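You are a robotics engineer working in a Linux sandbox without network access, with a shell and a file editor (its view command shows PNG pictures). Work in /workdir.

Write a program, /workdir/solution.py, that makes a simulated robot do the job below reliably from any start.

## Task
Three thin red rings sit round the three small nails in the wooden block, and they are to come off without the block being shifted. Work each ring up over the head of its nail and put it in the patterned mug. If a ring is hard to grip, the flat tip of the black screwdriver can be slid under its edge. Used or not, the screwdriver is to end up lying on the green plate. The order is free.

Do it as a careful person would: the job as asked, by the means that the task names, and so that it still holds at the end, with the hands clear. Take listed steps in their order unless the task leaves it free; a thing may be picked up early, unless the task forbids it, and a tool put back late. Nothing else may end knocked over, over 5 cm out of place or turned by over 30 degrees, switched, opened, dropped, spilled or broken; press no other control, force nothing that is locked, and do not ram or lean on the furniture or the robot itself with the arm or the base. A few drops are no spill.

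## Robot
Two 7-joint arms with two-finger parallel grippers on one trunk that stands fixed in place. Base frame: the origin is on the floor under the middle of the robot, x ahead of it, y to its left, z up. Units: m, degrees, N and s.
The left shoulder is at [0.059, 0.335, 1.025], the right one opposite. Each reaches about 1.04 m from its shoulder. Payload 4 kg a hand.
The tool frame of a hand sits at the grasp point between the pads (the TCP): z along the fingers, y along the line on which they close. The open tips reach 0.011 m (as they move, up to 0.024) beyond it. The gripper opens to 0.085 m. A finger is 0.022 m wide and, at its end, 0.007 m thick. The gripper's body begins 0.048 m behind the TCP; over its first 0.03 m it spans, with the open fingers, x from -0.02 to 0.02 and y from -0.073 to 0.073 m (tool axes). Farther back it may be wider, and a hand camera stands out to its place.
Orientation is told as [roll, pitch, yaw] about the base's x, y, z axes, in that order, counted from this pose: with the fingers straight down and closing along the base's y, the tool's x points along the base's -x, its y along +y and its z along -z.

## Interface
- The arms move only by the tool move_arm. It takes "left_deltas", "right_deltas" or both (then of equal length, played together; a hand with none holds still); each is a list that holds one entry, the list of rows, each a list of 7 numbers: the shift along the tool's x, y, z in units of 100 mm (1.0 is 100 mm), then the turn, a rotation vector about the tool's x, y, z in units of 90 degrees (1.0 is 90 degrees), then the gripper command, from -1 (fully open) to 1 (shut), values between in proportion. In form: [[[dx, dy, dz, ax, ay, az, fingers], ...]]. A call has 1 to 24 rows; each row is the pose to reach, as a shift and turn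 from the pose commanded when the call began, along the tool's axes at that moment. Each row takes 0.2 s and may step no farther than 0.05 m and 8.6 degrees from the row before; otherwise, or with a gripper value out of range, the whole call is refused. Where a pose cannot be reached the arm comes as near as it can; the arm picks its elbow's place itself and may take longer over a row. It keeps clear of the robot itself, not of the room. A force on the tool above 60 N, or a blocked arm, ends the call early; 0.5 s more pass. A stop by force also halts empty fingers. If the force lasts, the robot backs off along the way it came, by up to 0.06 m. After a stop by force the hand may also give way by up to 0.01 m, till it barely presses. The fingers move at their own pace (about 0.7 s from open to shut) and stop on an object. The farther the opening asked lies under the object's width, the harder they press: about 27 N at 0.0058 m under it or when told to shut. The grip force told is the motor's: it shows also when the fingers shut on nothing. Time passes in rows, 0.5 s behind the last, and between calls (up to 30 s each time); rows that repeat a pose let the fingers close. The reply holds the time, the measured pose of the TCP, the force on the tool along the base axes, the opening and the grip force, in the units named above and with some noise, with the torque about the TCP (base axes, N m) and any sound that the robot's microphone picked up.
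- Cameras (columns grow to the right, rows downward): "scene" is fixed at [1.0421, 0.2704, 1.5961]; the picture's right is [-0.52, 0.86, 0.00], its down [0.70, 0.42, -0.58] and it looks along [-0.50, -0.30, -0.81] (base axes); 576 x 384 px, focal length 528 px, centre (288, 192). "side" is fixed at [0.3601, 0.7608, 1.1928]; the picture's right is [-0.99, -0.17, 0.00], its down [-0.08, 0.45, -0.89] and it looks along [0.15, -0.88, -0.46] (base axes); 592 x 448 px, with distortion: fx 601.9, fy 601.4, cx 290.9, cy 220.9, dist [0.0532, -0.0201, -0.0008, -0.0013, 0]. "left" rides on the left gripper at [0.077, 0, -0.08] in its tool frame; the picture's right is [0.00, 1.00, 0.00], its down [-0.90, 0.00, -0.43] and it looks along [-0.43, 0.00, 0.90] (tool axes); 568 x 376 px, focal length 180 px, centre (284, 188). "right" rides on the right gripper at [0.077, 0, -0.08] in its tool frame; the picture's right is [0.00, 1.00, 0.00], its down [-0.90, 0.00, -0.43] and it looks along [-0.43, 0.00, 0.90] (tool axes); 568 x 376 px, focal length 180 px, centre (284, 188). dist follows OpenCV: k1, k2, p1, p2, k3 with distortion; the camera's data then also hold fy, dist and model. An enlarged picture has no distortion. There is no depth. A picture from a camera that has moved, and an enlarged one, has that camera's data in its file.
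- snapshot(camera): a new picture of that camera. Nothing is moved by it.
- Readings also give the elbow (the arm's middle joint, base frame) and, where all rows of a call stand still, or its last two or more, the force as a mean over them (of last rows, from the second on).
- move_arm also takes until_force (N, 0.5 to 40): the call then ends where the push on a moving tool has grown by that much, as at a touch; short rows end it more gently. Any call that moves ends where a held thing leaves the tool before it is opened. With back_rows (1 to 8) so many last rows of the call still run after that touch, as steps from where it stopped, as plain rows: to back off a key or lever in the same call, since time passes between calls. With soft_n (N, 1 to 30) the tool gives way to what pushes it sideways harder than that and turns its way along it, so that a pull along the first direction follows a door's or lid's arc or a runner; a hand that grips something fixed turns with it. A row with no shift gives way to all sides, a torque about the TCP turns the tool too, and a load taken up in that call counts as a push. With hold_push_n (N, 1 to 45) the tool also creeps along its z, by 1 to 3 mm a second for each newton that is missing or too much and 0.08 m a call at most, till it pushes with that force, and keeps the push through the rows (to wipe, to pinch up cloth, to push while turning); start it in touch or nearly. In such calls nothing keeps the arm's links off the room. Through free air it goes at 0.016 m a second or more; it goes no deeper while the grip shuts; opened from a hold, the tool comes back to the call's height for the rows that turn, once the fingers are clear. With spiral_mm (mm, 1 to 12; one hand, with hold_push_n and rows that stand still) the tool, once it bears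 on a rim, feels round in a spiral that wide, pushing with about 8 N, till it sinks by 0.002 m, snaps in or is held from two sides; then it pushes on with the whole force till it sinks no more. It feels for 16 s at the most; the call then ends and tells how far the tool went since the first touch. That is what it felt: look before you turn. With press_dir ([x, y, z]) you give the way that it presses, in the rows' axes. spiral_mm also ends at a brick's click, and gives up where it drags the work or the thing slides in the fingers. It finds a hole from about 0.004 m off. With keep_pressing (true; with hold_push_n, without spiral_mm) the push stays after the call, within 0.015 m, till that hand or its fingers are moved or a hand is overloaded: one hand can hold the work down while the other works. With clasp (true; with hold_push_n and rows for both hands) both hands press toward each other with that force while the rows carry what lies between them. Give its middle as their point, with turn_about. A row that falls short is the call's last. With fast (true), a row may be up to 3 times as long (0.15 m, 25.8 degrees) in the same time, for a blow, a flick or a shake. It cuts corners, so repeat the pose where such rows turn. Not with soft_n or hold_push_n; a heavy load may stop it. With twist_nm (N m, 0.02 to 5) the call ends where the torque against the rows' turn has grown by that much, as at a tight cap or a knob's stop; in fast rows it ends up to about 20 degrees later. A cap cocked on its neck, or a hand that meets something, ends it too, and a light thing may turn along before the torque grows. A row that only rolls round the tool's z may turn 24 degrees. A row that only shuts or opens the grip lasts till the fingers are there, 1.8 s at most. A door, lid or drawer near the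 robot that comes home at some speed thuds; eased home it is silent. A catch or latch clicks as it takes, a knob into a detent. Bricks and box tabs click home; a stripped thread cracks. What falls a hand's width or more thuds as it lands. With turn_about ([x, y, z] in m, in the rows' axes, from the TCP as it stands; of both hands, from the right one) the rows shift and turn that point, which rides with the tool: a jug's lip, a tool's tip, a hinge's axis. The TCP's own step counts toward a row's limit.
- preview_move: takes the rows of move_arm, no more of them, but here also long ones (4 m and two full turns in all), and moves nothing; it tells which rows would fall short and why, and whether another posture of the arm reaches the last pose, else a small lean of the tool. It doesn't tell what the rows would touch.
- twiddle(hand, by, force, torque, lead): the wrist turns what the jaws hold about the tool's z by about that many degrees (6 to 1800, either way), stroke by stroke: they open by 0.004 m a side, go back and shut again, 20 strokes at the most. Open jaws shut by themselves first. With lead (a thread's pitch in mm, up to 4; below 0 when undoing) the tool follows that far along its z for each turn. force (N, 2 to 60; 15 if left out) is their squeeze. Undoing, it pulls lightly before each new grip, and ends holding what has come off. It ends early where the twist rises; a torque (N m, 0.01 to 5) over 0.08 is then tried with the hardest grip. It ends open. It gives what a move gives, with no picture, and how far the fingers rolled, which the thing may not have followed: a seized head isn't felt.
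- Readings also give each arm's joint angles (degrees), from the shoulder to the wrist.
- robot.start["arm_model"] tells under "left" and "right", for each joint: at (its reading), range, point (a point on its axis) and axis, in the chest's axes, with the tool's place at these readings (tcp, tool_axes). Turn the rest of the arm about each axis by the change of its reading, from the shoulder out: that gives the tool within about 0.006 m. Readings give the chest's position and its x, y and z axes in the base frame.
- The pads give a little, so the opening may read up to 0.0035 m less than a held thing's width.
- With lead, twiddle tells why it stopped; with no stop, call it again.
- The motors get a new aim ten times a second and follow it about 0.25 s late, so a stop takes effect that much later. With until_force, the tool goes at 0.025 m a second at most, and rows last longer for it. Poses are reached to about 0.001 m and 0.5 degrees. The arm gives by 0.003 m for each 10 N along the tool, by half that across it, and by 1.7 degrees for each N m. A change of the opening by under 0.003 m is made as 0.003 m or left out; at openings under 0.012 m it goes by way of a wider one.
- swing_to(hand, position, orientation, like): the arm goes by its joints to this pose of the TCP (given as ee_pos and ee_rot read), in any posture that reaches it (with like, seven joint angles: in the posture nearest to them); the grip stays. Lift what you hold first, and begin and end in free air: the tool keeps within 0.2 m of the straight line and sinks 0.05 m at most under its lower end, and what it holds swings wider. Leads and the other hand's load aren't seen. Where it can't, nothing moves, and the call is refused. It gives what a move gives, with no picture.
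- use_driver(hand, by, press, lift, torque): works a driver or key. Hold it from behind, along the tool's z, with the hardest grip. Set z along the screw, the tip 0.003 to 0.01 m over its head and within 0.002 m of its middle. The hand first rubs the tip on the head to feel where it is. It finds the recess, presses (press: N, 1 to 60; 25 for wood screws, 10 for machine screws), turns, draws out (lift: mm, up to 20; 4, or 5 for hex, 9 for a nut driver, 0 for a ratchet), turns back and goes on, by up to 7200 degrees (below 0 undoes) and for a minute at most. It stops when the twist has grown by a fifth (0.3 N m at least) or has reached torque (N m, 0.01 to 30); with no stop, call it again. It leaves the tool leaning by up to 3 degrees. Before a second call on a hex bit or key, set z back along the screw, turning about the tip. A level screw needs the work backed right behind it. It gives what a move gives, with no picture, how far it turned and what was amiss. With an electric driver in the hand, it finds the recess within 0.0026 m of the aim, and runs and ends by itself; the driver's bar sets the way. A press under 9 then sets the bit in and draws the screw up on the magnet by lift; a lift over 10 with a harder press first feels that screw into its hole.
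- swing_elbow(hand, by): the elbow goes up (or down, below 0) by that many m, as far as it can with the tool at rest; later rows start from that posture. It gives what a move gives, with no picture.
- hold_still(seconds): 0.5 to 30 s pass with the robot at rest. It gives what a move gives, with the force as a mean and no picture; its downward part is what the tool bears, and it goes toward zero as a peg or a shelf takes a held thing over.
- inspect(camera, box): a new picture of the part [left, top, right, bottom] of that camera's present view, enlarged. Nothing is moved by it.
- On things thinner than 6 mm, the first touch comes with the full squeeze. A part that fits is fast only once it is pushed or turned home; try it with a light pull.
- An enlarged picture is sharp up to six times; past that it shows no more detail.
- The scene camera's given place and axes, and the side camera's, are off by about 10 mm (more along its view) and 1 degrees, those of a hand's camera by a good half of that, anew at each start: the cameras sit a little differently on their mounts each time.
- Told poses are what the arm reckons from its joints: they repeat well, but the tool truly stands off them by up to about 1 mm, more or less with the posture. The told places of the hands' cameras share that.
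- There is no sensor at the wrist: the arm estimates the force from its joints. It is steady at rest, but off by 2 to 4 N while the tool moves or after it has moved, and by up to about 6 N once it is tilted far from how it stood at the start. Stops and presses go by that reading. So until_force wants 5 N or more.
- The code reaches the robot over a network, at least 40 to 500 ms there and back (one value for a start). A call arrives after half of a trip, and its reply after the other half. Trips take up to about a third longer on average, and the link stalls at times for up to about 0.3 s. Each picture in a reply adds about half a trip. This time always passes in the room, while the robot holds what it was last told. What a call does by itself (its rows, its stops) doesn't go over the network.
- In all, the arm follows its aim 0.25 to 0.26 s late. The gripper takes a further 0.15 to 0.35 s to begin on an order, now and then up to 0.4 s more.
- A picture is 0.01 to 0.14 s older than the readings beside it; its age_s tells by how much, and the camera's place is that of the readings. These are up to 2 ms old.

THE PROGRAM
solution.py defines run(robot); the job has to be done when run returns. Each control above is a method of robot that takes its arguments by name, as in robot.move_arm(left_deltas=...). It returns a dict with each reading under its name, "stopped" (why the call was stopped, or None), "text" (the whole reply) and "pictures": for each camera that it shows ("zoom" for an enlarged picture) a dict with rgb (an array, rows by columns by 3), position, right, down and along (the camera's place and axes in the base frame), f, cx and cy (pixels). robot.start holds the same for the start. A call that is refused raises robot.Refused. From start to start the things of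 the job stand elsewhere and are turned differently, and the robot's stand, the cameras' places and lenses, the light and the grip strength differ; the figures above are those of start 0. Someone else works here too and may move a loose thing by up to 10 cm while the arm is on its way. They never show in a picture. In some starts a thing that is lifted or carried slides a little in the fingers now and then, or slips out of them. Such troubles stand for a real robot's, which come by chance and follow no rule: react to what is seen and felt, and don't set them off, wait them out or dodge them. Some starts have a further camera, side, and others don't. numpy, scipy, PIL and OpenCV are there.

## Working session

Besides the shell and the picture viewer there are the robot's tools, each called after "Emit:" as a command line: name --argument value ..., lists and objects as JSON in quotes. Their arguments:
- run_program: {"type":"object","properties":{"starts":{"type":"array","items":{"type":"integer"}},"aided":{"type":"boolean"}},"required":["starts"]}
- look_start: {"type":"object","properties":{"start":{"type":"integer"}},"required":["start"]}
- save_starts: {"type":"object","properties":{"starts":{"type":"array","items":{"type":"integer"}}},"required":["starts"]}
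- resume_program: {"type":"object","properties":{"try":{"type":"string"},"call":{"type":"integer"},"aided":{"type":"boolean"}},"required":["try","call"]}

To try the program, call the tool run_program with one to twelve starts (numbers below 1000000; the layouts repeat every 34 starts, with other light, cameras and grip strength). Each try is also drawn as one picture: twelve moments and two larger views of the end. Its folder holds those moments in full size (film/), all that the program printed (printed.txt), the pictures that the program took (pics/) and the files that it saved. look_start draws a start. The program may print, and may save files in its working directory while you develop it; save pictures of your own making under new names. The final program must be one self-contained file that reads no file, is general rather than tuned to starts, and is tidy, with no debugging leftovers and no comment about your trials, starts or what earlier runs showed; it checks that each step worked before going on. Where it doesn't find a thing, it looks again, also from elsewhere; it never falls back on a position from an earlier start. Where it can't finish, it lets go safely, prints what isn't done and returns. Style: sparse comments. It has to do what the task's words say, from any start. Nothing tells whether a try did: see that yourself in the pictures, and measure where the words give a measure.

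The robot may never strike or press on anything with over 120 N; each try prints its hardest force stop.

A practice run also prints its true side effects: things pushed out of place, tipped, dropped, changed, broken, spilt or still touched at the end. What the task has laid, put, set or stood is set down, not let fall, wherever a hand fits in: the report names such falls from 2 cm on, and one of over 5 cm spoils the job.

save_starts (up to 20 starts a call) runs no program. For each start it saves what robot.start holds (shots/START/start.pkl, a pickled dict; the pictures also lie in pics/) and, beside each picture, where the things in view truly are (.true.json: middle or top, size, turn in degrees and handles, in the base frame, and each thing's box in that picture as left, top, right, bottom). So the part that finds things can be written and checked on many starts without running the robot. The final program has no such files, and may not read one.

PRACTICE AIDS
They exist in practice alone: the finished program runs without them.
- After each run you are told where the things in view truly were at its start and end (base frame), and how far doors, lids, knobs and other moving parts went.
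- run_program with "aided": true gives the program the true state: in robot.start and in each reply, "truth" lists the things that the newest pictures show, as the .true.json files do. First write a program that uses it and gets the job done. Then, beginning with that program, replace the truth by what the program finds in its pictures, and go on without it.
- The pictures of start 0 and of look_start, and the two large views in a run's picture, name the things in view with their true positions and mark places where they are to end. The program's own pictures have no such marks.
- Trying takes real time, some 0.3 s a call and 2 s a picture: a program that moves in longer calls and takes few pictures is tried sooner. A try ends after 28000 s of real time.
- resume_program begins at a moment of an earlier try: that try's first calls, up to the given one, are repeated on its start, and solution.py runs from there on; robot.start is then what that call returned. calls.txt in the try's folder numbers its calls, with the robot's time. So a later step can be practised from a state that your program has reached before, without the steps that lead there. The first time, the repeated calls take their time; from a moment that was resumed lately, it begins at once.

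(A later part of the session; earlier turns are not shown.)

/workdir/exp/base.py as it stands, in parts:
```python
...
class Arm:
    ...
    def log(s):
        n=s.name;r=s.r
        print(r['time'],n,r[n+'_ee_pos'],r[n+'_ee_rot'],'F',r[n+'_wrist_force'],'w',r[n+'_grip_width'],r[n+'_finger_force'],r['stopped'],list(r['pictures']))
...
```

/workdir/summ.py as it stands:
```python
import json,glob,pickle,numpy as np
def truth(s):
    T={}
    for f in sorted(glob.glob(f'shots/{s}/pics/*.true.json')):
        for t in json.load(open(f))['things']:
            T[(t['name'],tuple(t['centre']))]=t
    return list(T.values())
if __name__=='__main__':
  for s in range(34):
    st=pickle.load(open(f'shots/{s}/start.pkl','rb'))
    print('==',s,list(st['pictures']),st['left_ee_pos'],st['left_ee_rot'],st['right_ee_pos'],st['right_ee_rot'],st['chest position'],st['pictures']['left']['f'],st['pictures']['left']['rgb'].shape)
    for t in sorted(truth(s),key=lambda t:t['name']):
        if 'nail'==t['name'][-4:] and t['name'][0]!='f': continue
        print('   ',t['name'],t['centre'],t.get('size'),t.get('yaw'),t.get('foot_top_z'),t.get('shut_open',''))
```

View /workdir/v/a.png

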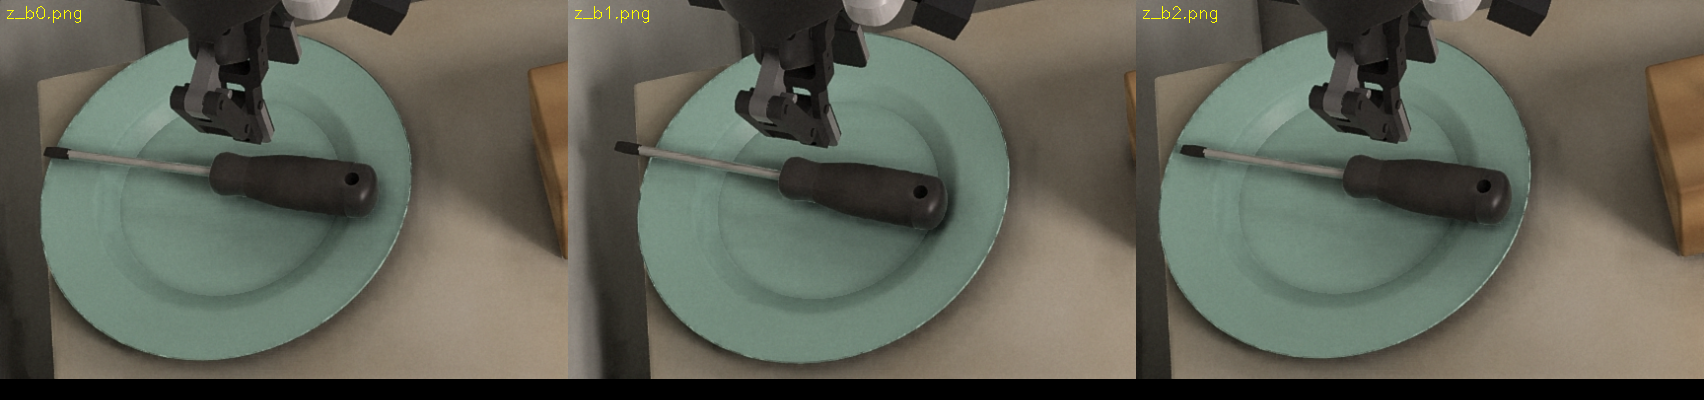

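```bash
cd /workdir; mkdir -p src; cat > src/a_head.py <<'E'
"""Lay the screwdriver on the plate, and lift the three rings off their nails into the mug."""
from collections import namedtuple
from itertools import combinations, product

import cv2
import numpy as np
from numpy.linalg import norm
from scipy.optimize import least_squares
from scipy.spatial import ConvexHull
from scipy.spatial.transform import Rotation

# Sizes of the things, in metres. Angles are in degrees throughout.
RING_R, RING_H = 0.0125, 0.0035
NAIL_H, HEAD_R, NAIL_PITCH = 0.0245, 0.0042, 0.08
BLOCK_L, BLOCK_W, BLOCK_H = 0.26, 0.089, 0.089
MUG_R, MUG_BORE, MUG_H = 0.033, 0.0295, 0.081
PLATE_R, PLATE_H = 0.115, 0.022
PLATE_PROFILE = ([0.058, 0.075, PLATE_R], [0.006, 0.016, PLATE_H])
# The screwdriver's origin is the place where it is gripped; its x runs toward the tip.
HANDLE_R, DRIVER_MIDDLE, DRIVER_TIP = 0.0158, 0.06, 0.167
HANDLE_PROFILE = ([-0.047, -0.038, 0.015, 0.037, 0.052, 0.061],
                  [0.009, HANDLE_R, HANDLE_R, 0.012, 0.0127, 0.009])

MAX_OPENING = 0.085
UP = np.array([0.0, 0.0, 1.0])
DOWN = np.diag([-1.0, 1.0, -1.0])

Pose = namedtuple("Pose", "p R")
Outline = namedtuple("Outline", "points normals")
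Fit = namedtuple("Fit", "p yaw growth support")


class Setback(Exception):
    """A step did not work; it may be tried again."""


def turn(yaw=0.0, pitch=0.0, roll=0.0):
    return Rotation.from_euler("xyz", [roll, pitch, yaw], degrees=True).as_matrix()


def angles_of(R):
    return Rotation.from_matrix(R @ DOWN).as_euler("xyz", degrees=True)[::-1]


def wrap(angle):
    return (angle + 180.0) % 360.0 - 180.0


def heading(v):
    return np.degrees(np.arctan2(v[1], v[0]))


def lean_of(R):
    return np.degrees(np.arccos(np.clip(-R[2, 2], -1.0, 1.0)))


def at_height(p, z):
    return np.array([p[0], p[1], z])


def apart(a, b):
    return norm(np.subtract(a, b)[..., :2], axis=-1)


def shifted(pose, by):
    return Pose(pose.p + by, pose.R)


def backed(pose, by):
    return shifted(pose, -by * pose.R[:, 2])


def placed(points, pose):
    return points @ pose.R.T + pose.p


def spokes(n):
    a = np.arange(n) * 2 * np.pi / n
    return np.stack([np.cos(a), np.sin(a), np.zeros(n)], axis=1)


def box_points(low, high, n=3):
    return np.array(list(product(*(np.linspace(a, b, n) for a, b in zip(low, high)))))


def tip_reach(opening):
    """How far the fingertips stand beyond the TCP; they swing forward as they close."""
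    return np.sqrt(0.0575 ** 2 - (0.037 - (MAX_OPENING - opening) / 2) ** 2) - 0.033


def hand_parts(opening):
    """Surface points of the hand in its tool frame, as a list of convex parts."""
    tip, gap = tip_reach(opening), opening / 2
    # Sections through a finger: z, inner y, outer y, half width.
    pad = [(tip, gap, gap + 0.007, 0.011), (tip - 0.004, gap, gap + 0.014, 0.011),
           (tip - 0.036, gap, gap + 0.015, 0.011)]
    links = [(tip - 0.037, gap + 0.005, gap + 0.024, 0.014), (tip - 0.051, gap, gap + 0.032, 0.019),
             (-0.075, 0.01, 0.068, 0.02)]
    parts = []
    for sections, side in product((pad, links), (-1, 1)):
        levels = np.vstack([np.linspace(a, b, 2 + int((a[0] - b[0]) / 0.007))
                            for a, b in zip(sections, sections[1:])])
        parts.append(np.array([(x, side * y, z) for z, inner, outer, half in levels
                               for x in (-half, 0, half) for y in (inner, outer)]))
    parts.append(box_points((-0.02, -0.03, -0.075), (0.02, 0.03, -0.048)))
    return parts


def hand_points(opening):
    wrist = [0.047 * spokes(12) - z * UP for z in np.arange(0.08, 0.36, 0.03)]
    cameras = [box_points((0.06, -0.018, -0.12), (0.102, 0.018, -0.074)),
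               box_points((0.04, -0.047, -0.19), (0.088, 0.047, -0.14)),
               box_points((-0.068, -0.022, -0.14), (-0.04, 0.022, -0.085))]
    return np.vstack(hand_parts(opening) + wrist + cameras)


def driver_points():
    girth = spokes(8)[:, [2, 0, 1]]
    return np.vstack([girth * np.interp(x, *HANDLE_PROFILE, right=0.004) + [x, 0, 0]
                      for x in np.linspace(HANDLE_PROFILE[0][0], DRIVER_TIP, 22)])
E
cat > src/b_vision.py <<'E'


class View:
    """A picture with its camera; `fix` (shift, rotation vector) corrects the told camera pose."""

    def __init__(self, picture, fix=None, hand=()):
        self.picture = picture
        self.f = picture["f"]
        self.centre = np.array([picture["cx"], picture["cy"]]) - 0.5
        self.eye, self.axes = camera_pose(picture, np.zeros(6) if fix is None else fix)
        rgb = np.asarray(picture["rgb"], np.float32)
        r, g, b = cv2.split(np.log(cv2.GaussianBlur(rgb, (0, 0), 0.7) + 8))
        self.light = (r + g + b) / 3
        self.red = np.minimum(r - 2 * g + b, r - g - 0.2)
        self.green = g - r
        self.grey = b - r
        self.hidden = np.zeros(r.shape, np.uint8)
        for part in hand:
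            corners = np.clip(self.project(part), -2e4, 2e4).astype(np.int32)
            cv2.fillConvexPoly(self.hidden, cv2.convexHull(corners), 1)

    def project(self, points):
        local = (points - self.eye) @ self.axes
        return self.centre + self.f * local[..., :2] / np.maximum(local[..., 2:], 1e-3)

    def ray(self, pixel):
        return np.append((pixel - self.centre) / self.f, 1.0)

    def onto(self, pixel, z):
        return hit_level(self.eye, self.axes @ self.ray(pixel), z)

    def grain(self, point):
        """The size of a pixel at this point."""
        return max((point - self.eye) @ self.axes[:, 2], 0.02) / self.f

    def sample(self, field, points, blur=0.0):
        """A field's values at a 2-D array of points; NaN where they are not in sight."""
        sigma = min(blur / self.grain(points.reshape(-1, 3).mean(axis=0)), 4.0)
        if sigma > 0.4:
            field = cv2.GaussianBlur(field, (0, 0), sigma)
        field = np.where(self.hidden, np.nan, field).astype(np.float32)
        return cv2.remap(field, self.project(points).astype(np.float32), None, cv2.INTER_LINEAR,
                         borderMode=cv2.BORDER_CONSTANT, borderValue=np.nan)

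    def red_blobs(self):
        """Centre and width, in pixels, of each red patch."""
        mask = ((self.red > 0.08) & (self.hidden == 0)).astype(np.uint8)
        mask = cv2.morphologyEx(mask, cv2.MORPH_CLOSE, np.ones((3, 3), np.uint8))
        blobs = []
        for contour in cv2.findContours(mask, cv2.RETR_EXTERNAL, cv2.CHAIN_APPROX_NONE)[0]:
            centre, radius = cv2.minEnclosingCircle(contour)
            if len(contour) >= 8:
                blobs.append((np.array(centre), 2 * radius + 1))
        return blobs


def camera_pose(picture, fix):
    axes = np.column_stack([picture["right"], picture["down"], picture["along"]])
    eye = np.asarray(picture["position"]) + axes @ fix[:3]
    return eye, axes @ Rotation.from_rotvec(fix[3:]).as_matrix()


def hit_level(eye, direction, z):
    return eye + direction * (z - eye[2]) / min(direction[2], -1e-3)


def circle(radius, n=32):
    return Outline(radius * spokes(n), spokes(n))


def handle_outline():
    x = np.linspace(-0.036, 0.052, 12)
    sides = [np.column_stack([x, side * np.interp(x, *HANDLE_PROFILE), 0 * x]) for side in (-1, 1)]
    ends = [(-0.047, y, 0) for y in (-0.005, 0, 0.005)] + [(0.061, y, 0) for y in (-0.007, 0.007)]
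    normals = [(0, -1, 0)] * 12 + [(0, 1, 0)] * 12 + [(-1, 0, 0)] * 3 + [(1, 0, 0)] * 2
    return Outline(np.vstack(sides + [ends]), np.array(normals, float))


class Grid:
    """A level patch of a view, on which the contrast between pairs of offsets is scored."""

    def __init__(self, view, field, centre, half, margin, step):
        self.step, self.pad = step, int(np.ceil(margin / step)) + 1
        n = int(np.ceil(half / step))
        ticks = np.arange(-n - self.pad, n + self.pad + 1) * step
        x, y = np.meshgrid(ticks, ticks, indexing="ij")
        points = centre + np.stack([x, y, 0 * x], axis=-1)
        self.values = view.sample(field, points, blur=step / 2)
        self.points = points[self.pad:-self.pad, self.pad:-self.pad]

    def at(self, offset):
        i, j = np.rint(offset[:2] / self.step).astype(int) + self.pad
        return self.values[i:i + len(self.points), j:j + len(self.points)]

    def contrast(self, high, low, full, either_way=False):
        """Mean of high minus low, with `full` contrast counting 1 and unseen pairs 0."""
        total = 0.0
        for a, b in zip(high, low):
            d = np.clip((self.at(a) - self.at(b)) / full, -1, 1)
            total = total + np.where(d == d, np.abs(d) if either_way else d, 0)
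        return total / len(high)

    def edge(self, outline, gap, full):
        return self.contrast(outline.points - gap * outline.normals,
                             outline.points + gap * outline.normals, full)

    def best(self, score):
        index = np.unravel_index(np.argmax(score), score.shape)
        return self.points[index], score[index]


def fit_outline(view, field, outline, p, reach, least, yaw=0.0, thickness=0.0):
    """Snap an outline to the edge where the field falls off outward by at least `least`."""
    p = np.array(p, float)
    step = max(reach / 12, view.grain(p) / 2)
    growth = 0.0
    for shrink in (1.0, 1.0, 0.6):
        n = max(int(reach * shrink / step), 3) + 3
        arms, normals = outline.points @ turn(yaw).T, outline.normals @ turn(yaw).T
        # The far half of a slab's silhouette is its top edge, the near half its foot.
        lift = np.sign(normals @ (p - view.eye))[:, None] * UP * thickness / 2
        steps = np.arange(-n, n + 1) * step
        rays = (p + arms + lift)[:, None] + normals[:, None] * (growth + steps)[:, None]
        values = view.sample(field, rays, blur=step / 2)
        fall = np.nan_to_num(values[:, :-4] - values[:, 4:])
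        peak = np.clip(fall.argmax(axis=1), 1, fall.shape[1] - 2)
        before, top, after = (fall[np.arange(len(fall)), peak + k] for k in (-1, 0, 1))
        between = np.clip((after - before) / np.maximum(4 * top - 2 * (before + after), 1e-6), -1, 1)
        offsets = growth + steps[peak + 2] + between * step
        seen = (top > least) & (before != 0) & (after != 0)
        if seen.sum() < 8:
            return Fit(p, yaw, growth, 0.0)
        lever = np.cross(arms, normals)[:, 2]
        design = np.column_stack([normals[:, :2], lever / 0.05, np.ones(len(arms))])
        tolerance = max(reach / 6, view.grain(p))
        weights = seen.astype(float)
        for scale in (4, 2, 1, 1, 0.5, 0.5):
            lhs = design.T * weights
            change = np.linalg.solve(lhs @ design + 0.01 * np.eye(4), lhs @ offsets)
            misfit = offsets - design @ change
            weights = seen / (1 + (misfit / (scale * tolerance)) ** 2) ** 2
        p[:2] += change[:2]
        yaw += np.degrees(change[2] / 0.05)
        growth = change[3]
    return Fit(p, yaw, growth, np.mean(seen & (np.abs(misfit) < tolerance)))


def find_ring_row(view):
    """Three evenly spaced rings in a level line; their known spacing gives the distance."""
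    best, row = 0.08, None
    for trio in combinations(sorted(view.red_blobs(), key=lambda b: -b[1])[:20], 3):
        rays = np.array([view.onto(pixel, view.eye[2] - 1) - view.eye for pixel, _ in trio])
        order = np.argsort(norm(rays - rays.mean(axis=0), axis=1))[[1, 0, 2]]
        rays, widths = rays[order], np.array([width for _, width in trio])[order]
        length = max(norm(rays[2] - rays[0]), 1e-6)
        points = view.eye + rays * 2 * NAIL_PITCH / length
        sizes = widths * [view.grain(p) for p in points] / (2 * RING_R)
        error = norm(rays[1] - (rays[0] + rays[2]) / 2) / length
        if error < best and 0.6 < sizes.min() and sizes.max() < 1.6:
            best, row = error, points
    return row


def find_ring(view, near, search):
    step = max(0.0006, search / 40)
    grid = Grid(view, view.red, near, search, RING_R + 0.004, step)
    score = grid.edge(circle(RING_R, 24), 0.0025, 0.5) - 0.1 * apart(grid.points, near) / search
    fit = fit_outline(view, view.red, circle(RING_R, 40), grid.best(score)[0], 0.003, 0.08,
                      thickness=RING_H)
    return fit if fit.support > 0.45 and abs(fit.growth) < 0.003 else None


def find_nail_head(view, near, search):
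    grid = Grid(view, view.grey, near, search, HEAD_R + 0.002, 0.0004)
    p, score = grid.best(grid.edge(circle(HEAD_R, 24), 0.0012, 0.4))
    fit = fit_outline(view, view.grey, circle(HEAD_R, 24), p, 0.0015, 0.08, thickness=0.001)
    return fit.p if score > 0.35 and fit.support > 0.5 and abs(fit.growth) < 0.001 else None


def plate_scores(view, near, search, step):
    grid = Grid(view, view.green, near, search, PLATE_R + 0.01, step)
    return grid, grid.edge(circle(PLATE_R), 0.008, 0.2)


def find_plate(view, near, search):
    grid, score = plate_scores(view, near, search, 0.004)
    fit = fit_outline(view, view.green, circle(PLATE_R, 60), grid.best(score)[0], 0.012, 0.05)
    return fit if fit.support > 0.35 and abs(fit.growth) < 0.007 else None


def mug_scores(view, near, search, step):
    grid = Grid(view, view.light, near, search, MUG_R + 0.008, step)
    rim = spokes(24) * (MUG_R + MUG_BORE) / 2
    score = 0.6 * grid.contrast(rim, spokes(24) * 0.025, 0.3)
    score += 0.2 * grid.contrast(rim, spokes(24) * 0.012, 0.6)
    score += 0.2 * grid.contrast(rim, spokes(24) * (MUG_R + 0.005), 0.15)
    return grid, score


def find_mug(view, near, search):
    grid, score = mug_scores(view, near, search, 0.0015)
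    p, score = grid.best(score)
    fit = fit_outline(view, -view.light, circle(MUG_BORE, 48), p, 0.004, 0.05)
    return fit if score > 0.4 and fit.support > 0.5 and abs(fit.growth) < 0.002 else None


def driver_score(grid, yaw):
    R = turn(yaw)
    handle = handle_outline()
    score = 0.75 * grid.edge(Outline(handle.points @ R.T, handle.normals @ R.T), 0.0055, 0.35)
    shaft = np.outer(np.linspace(0.075, DRIVER_TIP - 0.006, 6), R[:, 0])
    flanks = [grid.contrast(shaft, shaft + side * 0.009 * R[:, 1], 0.25, either_way=True)
              for side in (-1, 1)]
    return score + 0.25 * np.minimum(*flanks)


def driver_scores(view, near, search, step):
    grid = Grid(view, -view.light, near, search, DRIVER_TIP + 0.01, step)
    return grid, np.max([driver_score(grid, yaw) for yaw in range(0, 360, 10)], axis=0)


def find_driver(view, near, search):
    grid = Grid(view, -view.light, near, search, DRIVER_TIP + 0.01, 0.002)
    p, _, yaw = max((grid.best(driver_score(grid, yaw)) + (yaw,) for yaw in range(0, 360, 6)),
                    key=lambda found: found[1])
    options = []
    for start, way in ((p, yaw), (p + 0.014 * turn(yaw)[:, 0], yaw + 180)):
        fit = fit_outline(view, -view.light, handle_outline(), start, 0.006, 0.1, way)
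        grid = Grid(view, -view.light, fit.p, 0.002, DRIVER_TIP + 0.01, 0.001)
        score = max(driver_score(grid, fit.yaw + d).max() for d in (-1, 0, 1))
        options.append((score + 0.3 * fit.support, score, fit))
    _, score, fit = max(options, key=lambda option: option[0])
    return fit if score > 0.45 and fit.support > 0.5 and abs(fit.growth) < 0.004 else None


def likely_places(scores, views, near, search, count=3):
    """Where several views agree on a thing, best first."""
    step, total = 0.004, 0.0
    for view in views:
        grid, score = scores(view, near, search, step)
        score = np.maximum(score, 0).astype(np.float32) ** 2
        total = total + cv2.dilate(score, np.ones((7, 7), np.uint8))
    total = cv2.GaussianBlur(total, (0, 0), 2)
    places = []
    for _ in range(count):
        places.append(grid.best(total)[0])
        total[apart(grid.points, places[-1]) < 0.07] = 0
    return places
E
cat > t3.py <<'E'
import sys,time
exec(open('src/a_head.py').read()+open('src/b_vision.py').read())
from summ import *
import os
bad=0
for s in sorted(int(a) for a in os.listdir('shots')):
    st=pickle.load(open(f'shots/{s}/start.pkl','rb'))
    T={t['name']:t for t in truth(s)}
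    views=[View(st['pictures']['scene'])]
    for h in ['left','right']:
        pose=Pose(np.array(st[h+'_ee_pos']),turn(*st[h+'_ee_rot'][::-1])@DOWN)
        views.append(View(st['pictures'][h],None,[placed(p,pose) for p in hand_parts(0.085)]))
    rows=[find_ring_row(v) for v in views]
    bc=np.array(T['blocking with nails']['centre']);bc[2]=0.749
    o=f'{s:3d} '+' '.join('none' if r is None else str(np.round((r[1]-bc)*1000).astype(int)) for r in rows)
    c=np.median([r[1] for r in rows if r is not None],axis=0); tz=c[2]-0.091
    def tr(n,off):
        t=T[n];a=np.radians(t['yaw']);return np.array(t['centre'])+off*np.array([np.cos(a),np.sin(a),0])
    t0=time.time()
    for n,f,z,off in (('plate',plate_scores,PLATE_H,0),('mug',mug_scores,MUG_H,-0.016),('flat screwdriver',driver_scores,HANDLE_R,-0.06)):
        P=likely_places(f,views,at_height(c,tz+z),0.48)
        e=[int(apart(p,tr(n,off))*1000) for p in P]
        o+=f' | {n[:5]} {e[0]}'+(f' BAD {e}' if e[0]>35 else '')
    print(o,round(time.time()-t0,1))
E
python3 t3.py
```

```text
  0 [-17  -3 -19] [0 1 8] [-3  0 -1] | plate 3 | mug 0 | flat  6 2.0
  1 [-14  -2  -9] [ 0 -1  7] [ 5  4 -5] | plate 5 | mug 3 | flat  4 1.8
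  2 [ -4  13 -21] [  2  -1 -13] [-2  0 -5] | plate 9 | mug 11 | flat  1 1.8
  3 [ 0 -9  6] [ 0  0 -5] [ 2  1 -6] | plate 5 | mug 7 | flat  19 1.8
  4 [14  4 -9] [-4  1  9] [-3 -1  6] | plate 15 | mug 10 | flat  549 BAD [549, 545, 427] 1.7
  5 [-5 -5  2] [-2  0 -7] [ 3 -3  1] | plate 4 | mug 6 | flat  3 1.7
  6 [ -3  -4 -11] [-2  0 13] [-4  0  0] | plate 12 | mug 4 | flat  10 1.3
  7 [-2 10  9] [-2 -6 -5] [0 6 0] | plate 9 | mug 11 | flat  4 1.3
  8 [8 8 0] [ 5  1 -2] [ 5 -3 -7] | plate 4 | mug 9 | flat  487 BAD [487, 474, 9] 1.3
  9 [-10   2  19] [ 4 -1  9] [5 4 1] | plate 8 | mug 2 | flat  4 1.3
 10 [  5 -14   9] [-2  3  5] [ 1 -2  0] | plate 6 | mug 3 | flat  4 1.3
 11 [12  4  1] [5 3 3] [  4  -6 -15] | plate 4 | mug 9 | flat  382 BAD [382, 14, 289] 1.3
 12 [-5 16 -3] [ 4  6 -4] [  1  -2 -13] | plate 7 | mug 5 | flat  109 BAD [109, 23, 366] 1.3
 13 [ 7 -3 -4] [-6 -8 13] [-3 20 -3] | plate 8 | mug 4 | flat  5 1.3
 14 [11 20  3] [-4 -8  6] [-1 -5 -1] | plate 6 | mug 3 | flat  6 1.3
 15 [-4  6  5] [-9 -4 14] [-11   0  14] | plate 13 | mug 11 | flat  7 1.3
 16 [  9   7 -12] [ 2 -3 11] [-10   6   3] | plate 14 | mug 1 | flat  9 1.3
 17 [ -8   4 -11] [ 3 -4 -2] [ 2 -4  8] | plate 2 | mug 6 | flat  4 1.3
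 18 [-11   6  -4] [ 0 -2  8] [-2 -3  7] | plate 10 | mug 6 | flat  5 1.3
 19 [12 19  9] [ 1 -7  0] [ 5 -4 -2] | plate 9 | mug 9 | flat  6 1.3
 20 [  4 -26  -2] [-1 -1  9] [-3  0  6] | plate 6 | mug 1 | flat  11 1.3
 21 [-5  5 17] [ 9 -1  5] [-9  3  6] | plate 6 | mug 6 | flat  2 1.3
 22 [-1 11 12] [ 7  5 -3] [ 5 -5  7] | plate 4 | mug 7 | flat  2 1.6
 23 [11 -6 -4] [-2  0 -5] [  5   0 -21] | plate 1 | mug 1 | flat  11 1.4
 24 [ 18 -11   9] [-5 -4 14] [-3 11  1] | plate 6 | mug 10 | flat  10 1.5
 25 [ -2  -8 -19] [-2 -3 -1] [ 2 -7 -2] | plate 19 | mug 7 | flat  8 1.7
 26 [ 3  1 13] [-6  7  4] [0 2 2] | plate 8 | mug 7 | flat  465 BAD [465, 40, 498] 1.7
 27 [-19  -4   5] [5 4 4] [-2  4  7] | plate 13 | mug 6 | flat  8 1.7
 28 [ 8  8 11] [  2  -1 -14] [-7 -1 -5] | plate 6 | mug 5 | flat  4 1.7
 29 [ 1 10 13] [  3 -12  -9] [ 2 -2 12] | plate 6 | mug 4 | flat  6 1.4
 30 [ 21 -18   0] [-1  3  2] [ 2  5 -1] | plate 10 | mug 7 | flat  12 1.4
 31 [-14  22  -9] [  9   4 -10] [-10  -2  12] | plate 15 | mug 14 | flat  5 1.4
 32 [ -6 -17 -10] [-2  3 -6] [-4 10 14] | plate 3 | mug 5 | flat  4 1.4
 33 [-5 19 15] [ 0 -3 -2] [-2 -2 -1] | plate 7 | mug 5 | flat  3 1.4
 34 [26  5  8] [-1  6  1] [0 2 4] | plate 12 | mug 10 | flat  1 1.5
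 35 [27 -3  7] [ 1  0 -6] [  1   0 -14] | plate 3 | mug 2 | flat  521 BAD [521, 4, 527] 1.4
 36 [ 19  -7 -18] [ 4  1 -5] [ 1 -2 -6] | plate 4 | mug 7 | flat  9 1.5
 37 [ 3 -4 -3] [-1 -1  4] [ 6  3 -9] | plate 1 | mug 3 | flat  11 1.5
 38 [-27  17  13] [ 4 -4 -1] [-7  4 -2] | plate 16 | mug 24 | flat  579 BAD [579, 487, 541] 1.3
 39 [-13  -4   9] [ 2  9 -6] [ 0 10  2] | plate 8 | mug 10 | flat  8 1.4
 40 [ 6 -5 11] [-2  2 10] [ 2 -1  6] | plate 3 | mug 4 | flat  6 1.3
 41 [  4  -4 -10] [-3 -3  6] [-4  4 -1] | plate 3 | mug 8 | flat  6 1.5
 42 [-6 -5 -5] [ 1 -4 -7] [  4   1 -11] | plate 2 | mug 1 | flat  5 1.4
 43 [18 -9  6] [-4  6 -4] [ 1  6 -2] | plate 3 | mug 5 | flat  4 1.5
 44 [ 1 -1 10] [ 0 -1 -2] [-2 -3 -2] | plate 1 | mug 2 | flat  8 1.5
 45 [ 18  -2 -15] [-2 -2  0] [-12   0   5] | plate 7 | mug 5 | flat  11 1.6
 46 [-9 -5  6] [ 4 -1 13] [ 1 -2  5] | plate 5 | mug 2 | flat  16 1.5
 47 [ -1 -17   8] [  7  -4 -11] [ 0  0 -8] | plate 10 | mug 6 | flat  6 1.6
 48 [-4 17 -2] [ 4 -2  7] [ 2  1 -5] | plate 13 | mug 9 | flat  7 1.5
 49 [-13 -14  -8] [ 6  4 -5] [-3  7  7] | plate 9 | mug 8 | flat  467 BAD [467, 394, 422] 1.3
 50 [-7  3 10] [-2 -3 -5] [  4   0 -12] | plate 5 | mug 3 | flat  19 1.4
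 51 [-12 -20 -11] [-10 -11  14] [ 2 -1  0] | plate 16 | mug 8 | flat  15 1.4
 52 [-12   5   8] [ 5 -3 -1] [ 3  4 -9] | plate 13 | mug 7 | flat  19 1.3
 53 [ 11 -26 -11] [-8 -2 10] [ 0  3 -7] | plate 7 | mug 7 | flat  545 BAD [545, 11, 474] 1.4
 54 [  4 -21  -2] [-4  6 -4] [ 6  2 -7] | plate 7 | mug 4 | flat  8 1.3
 55 [  3 -15  -9] [-3  7 11] [-3  2 -5] | plate 5 | mug 2 | flat  6 1.4
 56 [ 8  6 16] [4 2 1] [0 6 7] | plate 5 | mug 8 | flat  13 1.4
 57 [ 6 -2 -8] [-7 -2  4] [-9  0  2] | plate 3 | mug 2 | flat  5 1.3
 58 [ -3 -10   7] [-5 -3  0] [ 12  -9 -10] | plate 10 | mug 8 | flat  15 1.4
 59 [9 6 3] [-9 -4  1] [0 0 1] | plate 8 | mug 2 | flat  10 1.5
 60 [-6 17 -6] [ 4 -1 -6] [ 6 -2 -2] | plate 9 | mug 5 | flat  457 BAD [457, 10, 398] 1.3
 61 [ 7 -6 -7] [  7 -11 -15] [-8 -1  2] | plate 5 | mug 7 | flat  5 1.4
 62 [-20  -3  13] [-5  1  7] [  0  -2 -10] | plate 15 | mug 15 | flat  13 1.5
 63 [-5  9 13] [ 1 -7 -7] [ 2  0 -2] | plate 4 | mug 6 | flat  11 1.5
 64 [-18   2  -6] [-1 -6 -3] [ 6  4 -9] | plate 14 | mug 1 | flat  11 1.8
 65 [ 20  -9 -23] [-1 -1  1] [-2  2  1] | plate 9 | mug 2 | flat  221 BAD [221, 196, 137] 1.9
 66 [-27  -2   7] [ 2  5 -5] [-9  2  9] | plate 23 | mug 20 | flat  274 BAD [274, 14, 493] 1.9
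 67 [ -9 -17 -16] [ 3 -8  2] [-4  4 -2] | plate 4 | mug 7 | flat  18 1.8
 72 [ 9  8 24] [-3  3  0] [-3  0 -1] | plate 12 | mug 4 | flat  548 BAD [548, 224, 587] 1.9
106 [14  5 -2] none [-4 -1 13] | plate 14 | mug 5 | flat  551 BAD [551, 558, 554] 2.0
140 [-4  5 13] [ 4  3 -4] [-3  5 15] | plate 15 | mug 8 | flat  536 BAD [536, 325, 529] 2.1
174 [-15  -3   1] [-10  -3   5] [ 4 -1 -8] | plate 4 | mug 9 | flat  546 BAD [546, 588, 541] 2.0
208 [-1 12 -2] [-5 -6 -4] [ 0 -6 -1] | plate 4 | mug 2 | flat  543 BAD [543, 5, 307] 2.0
242 [ 13 -16 -13] [ -6  -5 -11] [-8  7 17] | plate 9 | mug 14 | flat  321 BAD [321, 4, 242] 1.9
```

```bash
cd /workdir && ls && cat src/a_head.py
```

```text
exp
mont.py
pics
runs
shots
solution.py
src
start0
summ.py
summ2.py
summ3.py
t1.py
t2.py
t3.py
tile.py
v
"""Lay the screwdriver on the plate, and lift the three rings off their nails into the mug."""
from collections import namedtuple
from itertools import combinations, product

import cv2
import numpy as np
from numpy.linalg import norm
from scipy.optimize import least_squares
from scipy.spatial import ConvexHull
from scipy.spatial.transform import Rotation

# Sizes of the things, in metres. Angles are in degrees throughout.
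RING_R, RING_H = 0.0125, 0.0035
NAIL_H, HEAD_R, NAIL_PITCH = 0.0245, 0.0042, 0.08
BLOCK_L, BLOCK_W, BLOCK_H = 0.26, 0.089, 0.089
MUG_R, MUG_BORE, MUG_H = 0.033, 0.0295, 0.081
PLATE_R, PLATE_H = 0.115, 0.022
PLATE_PROFILE = ([0.058, 0.075, PLATE_R], [0.006, 0.016, PLATE_H])
# The screwdriver's origin is the place where it is gripped; its x runs toward the tip.
HANDLE_R, DRIVER_MIDDLE, DRIVER_TIP = 0.0158, 0.06, 0.167
HANDLE_PROFILE = ([-0.047, -0.038, 0.015, 0.037, 0.052, 0.061],
                  [0.009, HANDLE_R, HANDLE_R, 0.012, 0.0127, 0.009])

MAX_OPENING = 0.085
UP = np.array([0.0, 0.0, 1.0])
DOWN = np.diag([-1.0, 1.0, -1.0])

Pose = namedtuple("Pose", "p R")
Outline = namedtuple("Outline", "points normals")
Fit = namedtuple("Fit", "p yaw growth support")


class Setback(Exception):
    """A step did not work; it may be tried again."""


def turn(yaw=0.0, pitch=0.0, roll=0.0):
    return Rotation.from_euler("xyz", [roll, pitch, yaw], degrees=True).as_matrix()


def angles_of(R):
    return Rotation.from_matrix(R @ DOWN).as_euler("xyz", degrees=True)[::-1]


def wrap(angle):
    return (angle + 180.0) % 360.0 - 180.0


def heading(v):
    return np.degrees(np.arctan2(v[1], v[0]))


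def lean_of(R):
    return np.degrees(np.arccos(np.clip(-R[2, 2], -1.0, 1.0)))


def at_height(p, z):
    return np.array([p[0], p[1], z])


def apart(a, b):
    return norm(np.subtract(a, b)[..., :2], axis=-1)


def shifted(pose, by):
    return Pose(pose.p + by, pose.R)


def backed(pose, by):
    return shifted(pose, -by * pose.R[:, 2])


def placed(points, pose):
    return points @ pose.R.T + pose.p


def spokes(n):
    a = np.arange(n) * 2 * np.pi / n
    return np.stack([np.cos(a), np.sin(a), np.zeros(n)], axis=1)


def box_points(low, high, n=3):
    return np.array(list(product(*(np.linspace(a, b, n) for a, b in zip(low, high)))))


def tip_reach(opening):
    """How far the fingertips stand beyond the TCP; they swing forward as they close."""
    return np.sqrt(0.0575 ** 2 - (0.037 - (MAX_OPENING - opening) / 2) ** 2) - 0.033


def hand_parts(opening):
    """Surface points of the hand in its tool frame, as a list of convex parts."""
    tip, gap = tip_reach(opening), opening / 2
    # Sections through a finger: z, inner y, outer y, half width.
    pad = [(tip, gap, gap + 0.007, 0.011), (tip - 0.004, gap, gap + 0.014, 0.011),
           (tip - 0.036, gap, gap + 0.015, 0.011)]
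    links = [(tip - 0.037, gap + 0.005, gap + 0.024, 0.014), (tip - 0.051, gap, gap + 0.032, 0.019),
             (-0.075, 0.01, 0.068, 0.02)]
    parts = []
    for sections, side in product((pad, links), (-1, 1)):
        levels = np.vstack([np.linspace(a, b, 2 + int((a[0] - b[0]) / 0.007))
                            for a, b in zip(sections, sections[1:])])
        parts.append(np.array([(x, side * y, z) for z, inner, outer, half in levels
                               for x in (-half, 0, half) for y in (inner, outer)]))
    parts.append(box_points((-0.02, -0.03, -0.075), (0.02, 0.03, -0.048)))
    return parts


def hand_points(opening):
    wrist = [0.047 * spokes(12) - z * UP for z in np.arange(0.08, 0.36, 0.03)]
    cameras = [box_points((0.06, -0.018, -0.12), (0.102, 0.018, -0.074)),
               box_points((0.04, -0.047, -0.19), (0.088, 0.047, -0.14)),
               box_points((-0.068, -0.022, -0.14), (-0.04, 0.022, -0.085))]
    return np.vstack(hand_parts(opening) + wrist + cameras)


def driver_points():
    girth = spokes(8)[:, [2, 0, 1]]
    return np.vstack([girth * np.interp(x, *HANDLE_PROFILE, right=0.004) + [x, 0, 0]
                      for x in np.linspace(HANDLE_PROFILE[0][0], DRIVER_TIP, 22)])
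```

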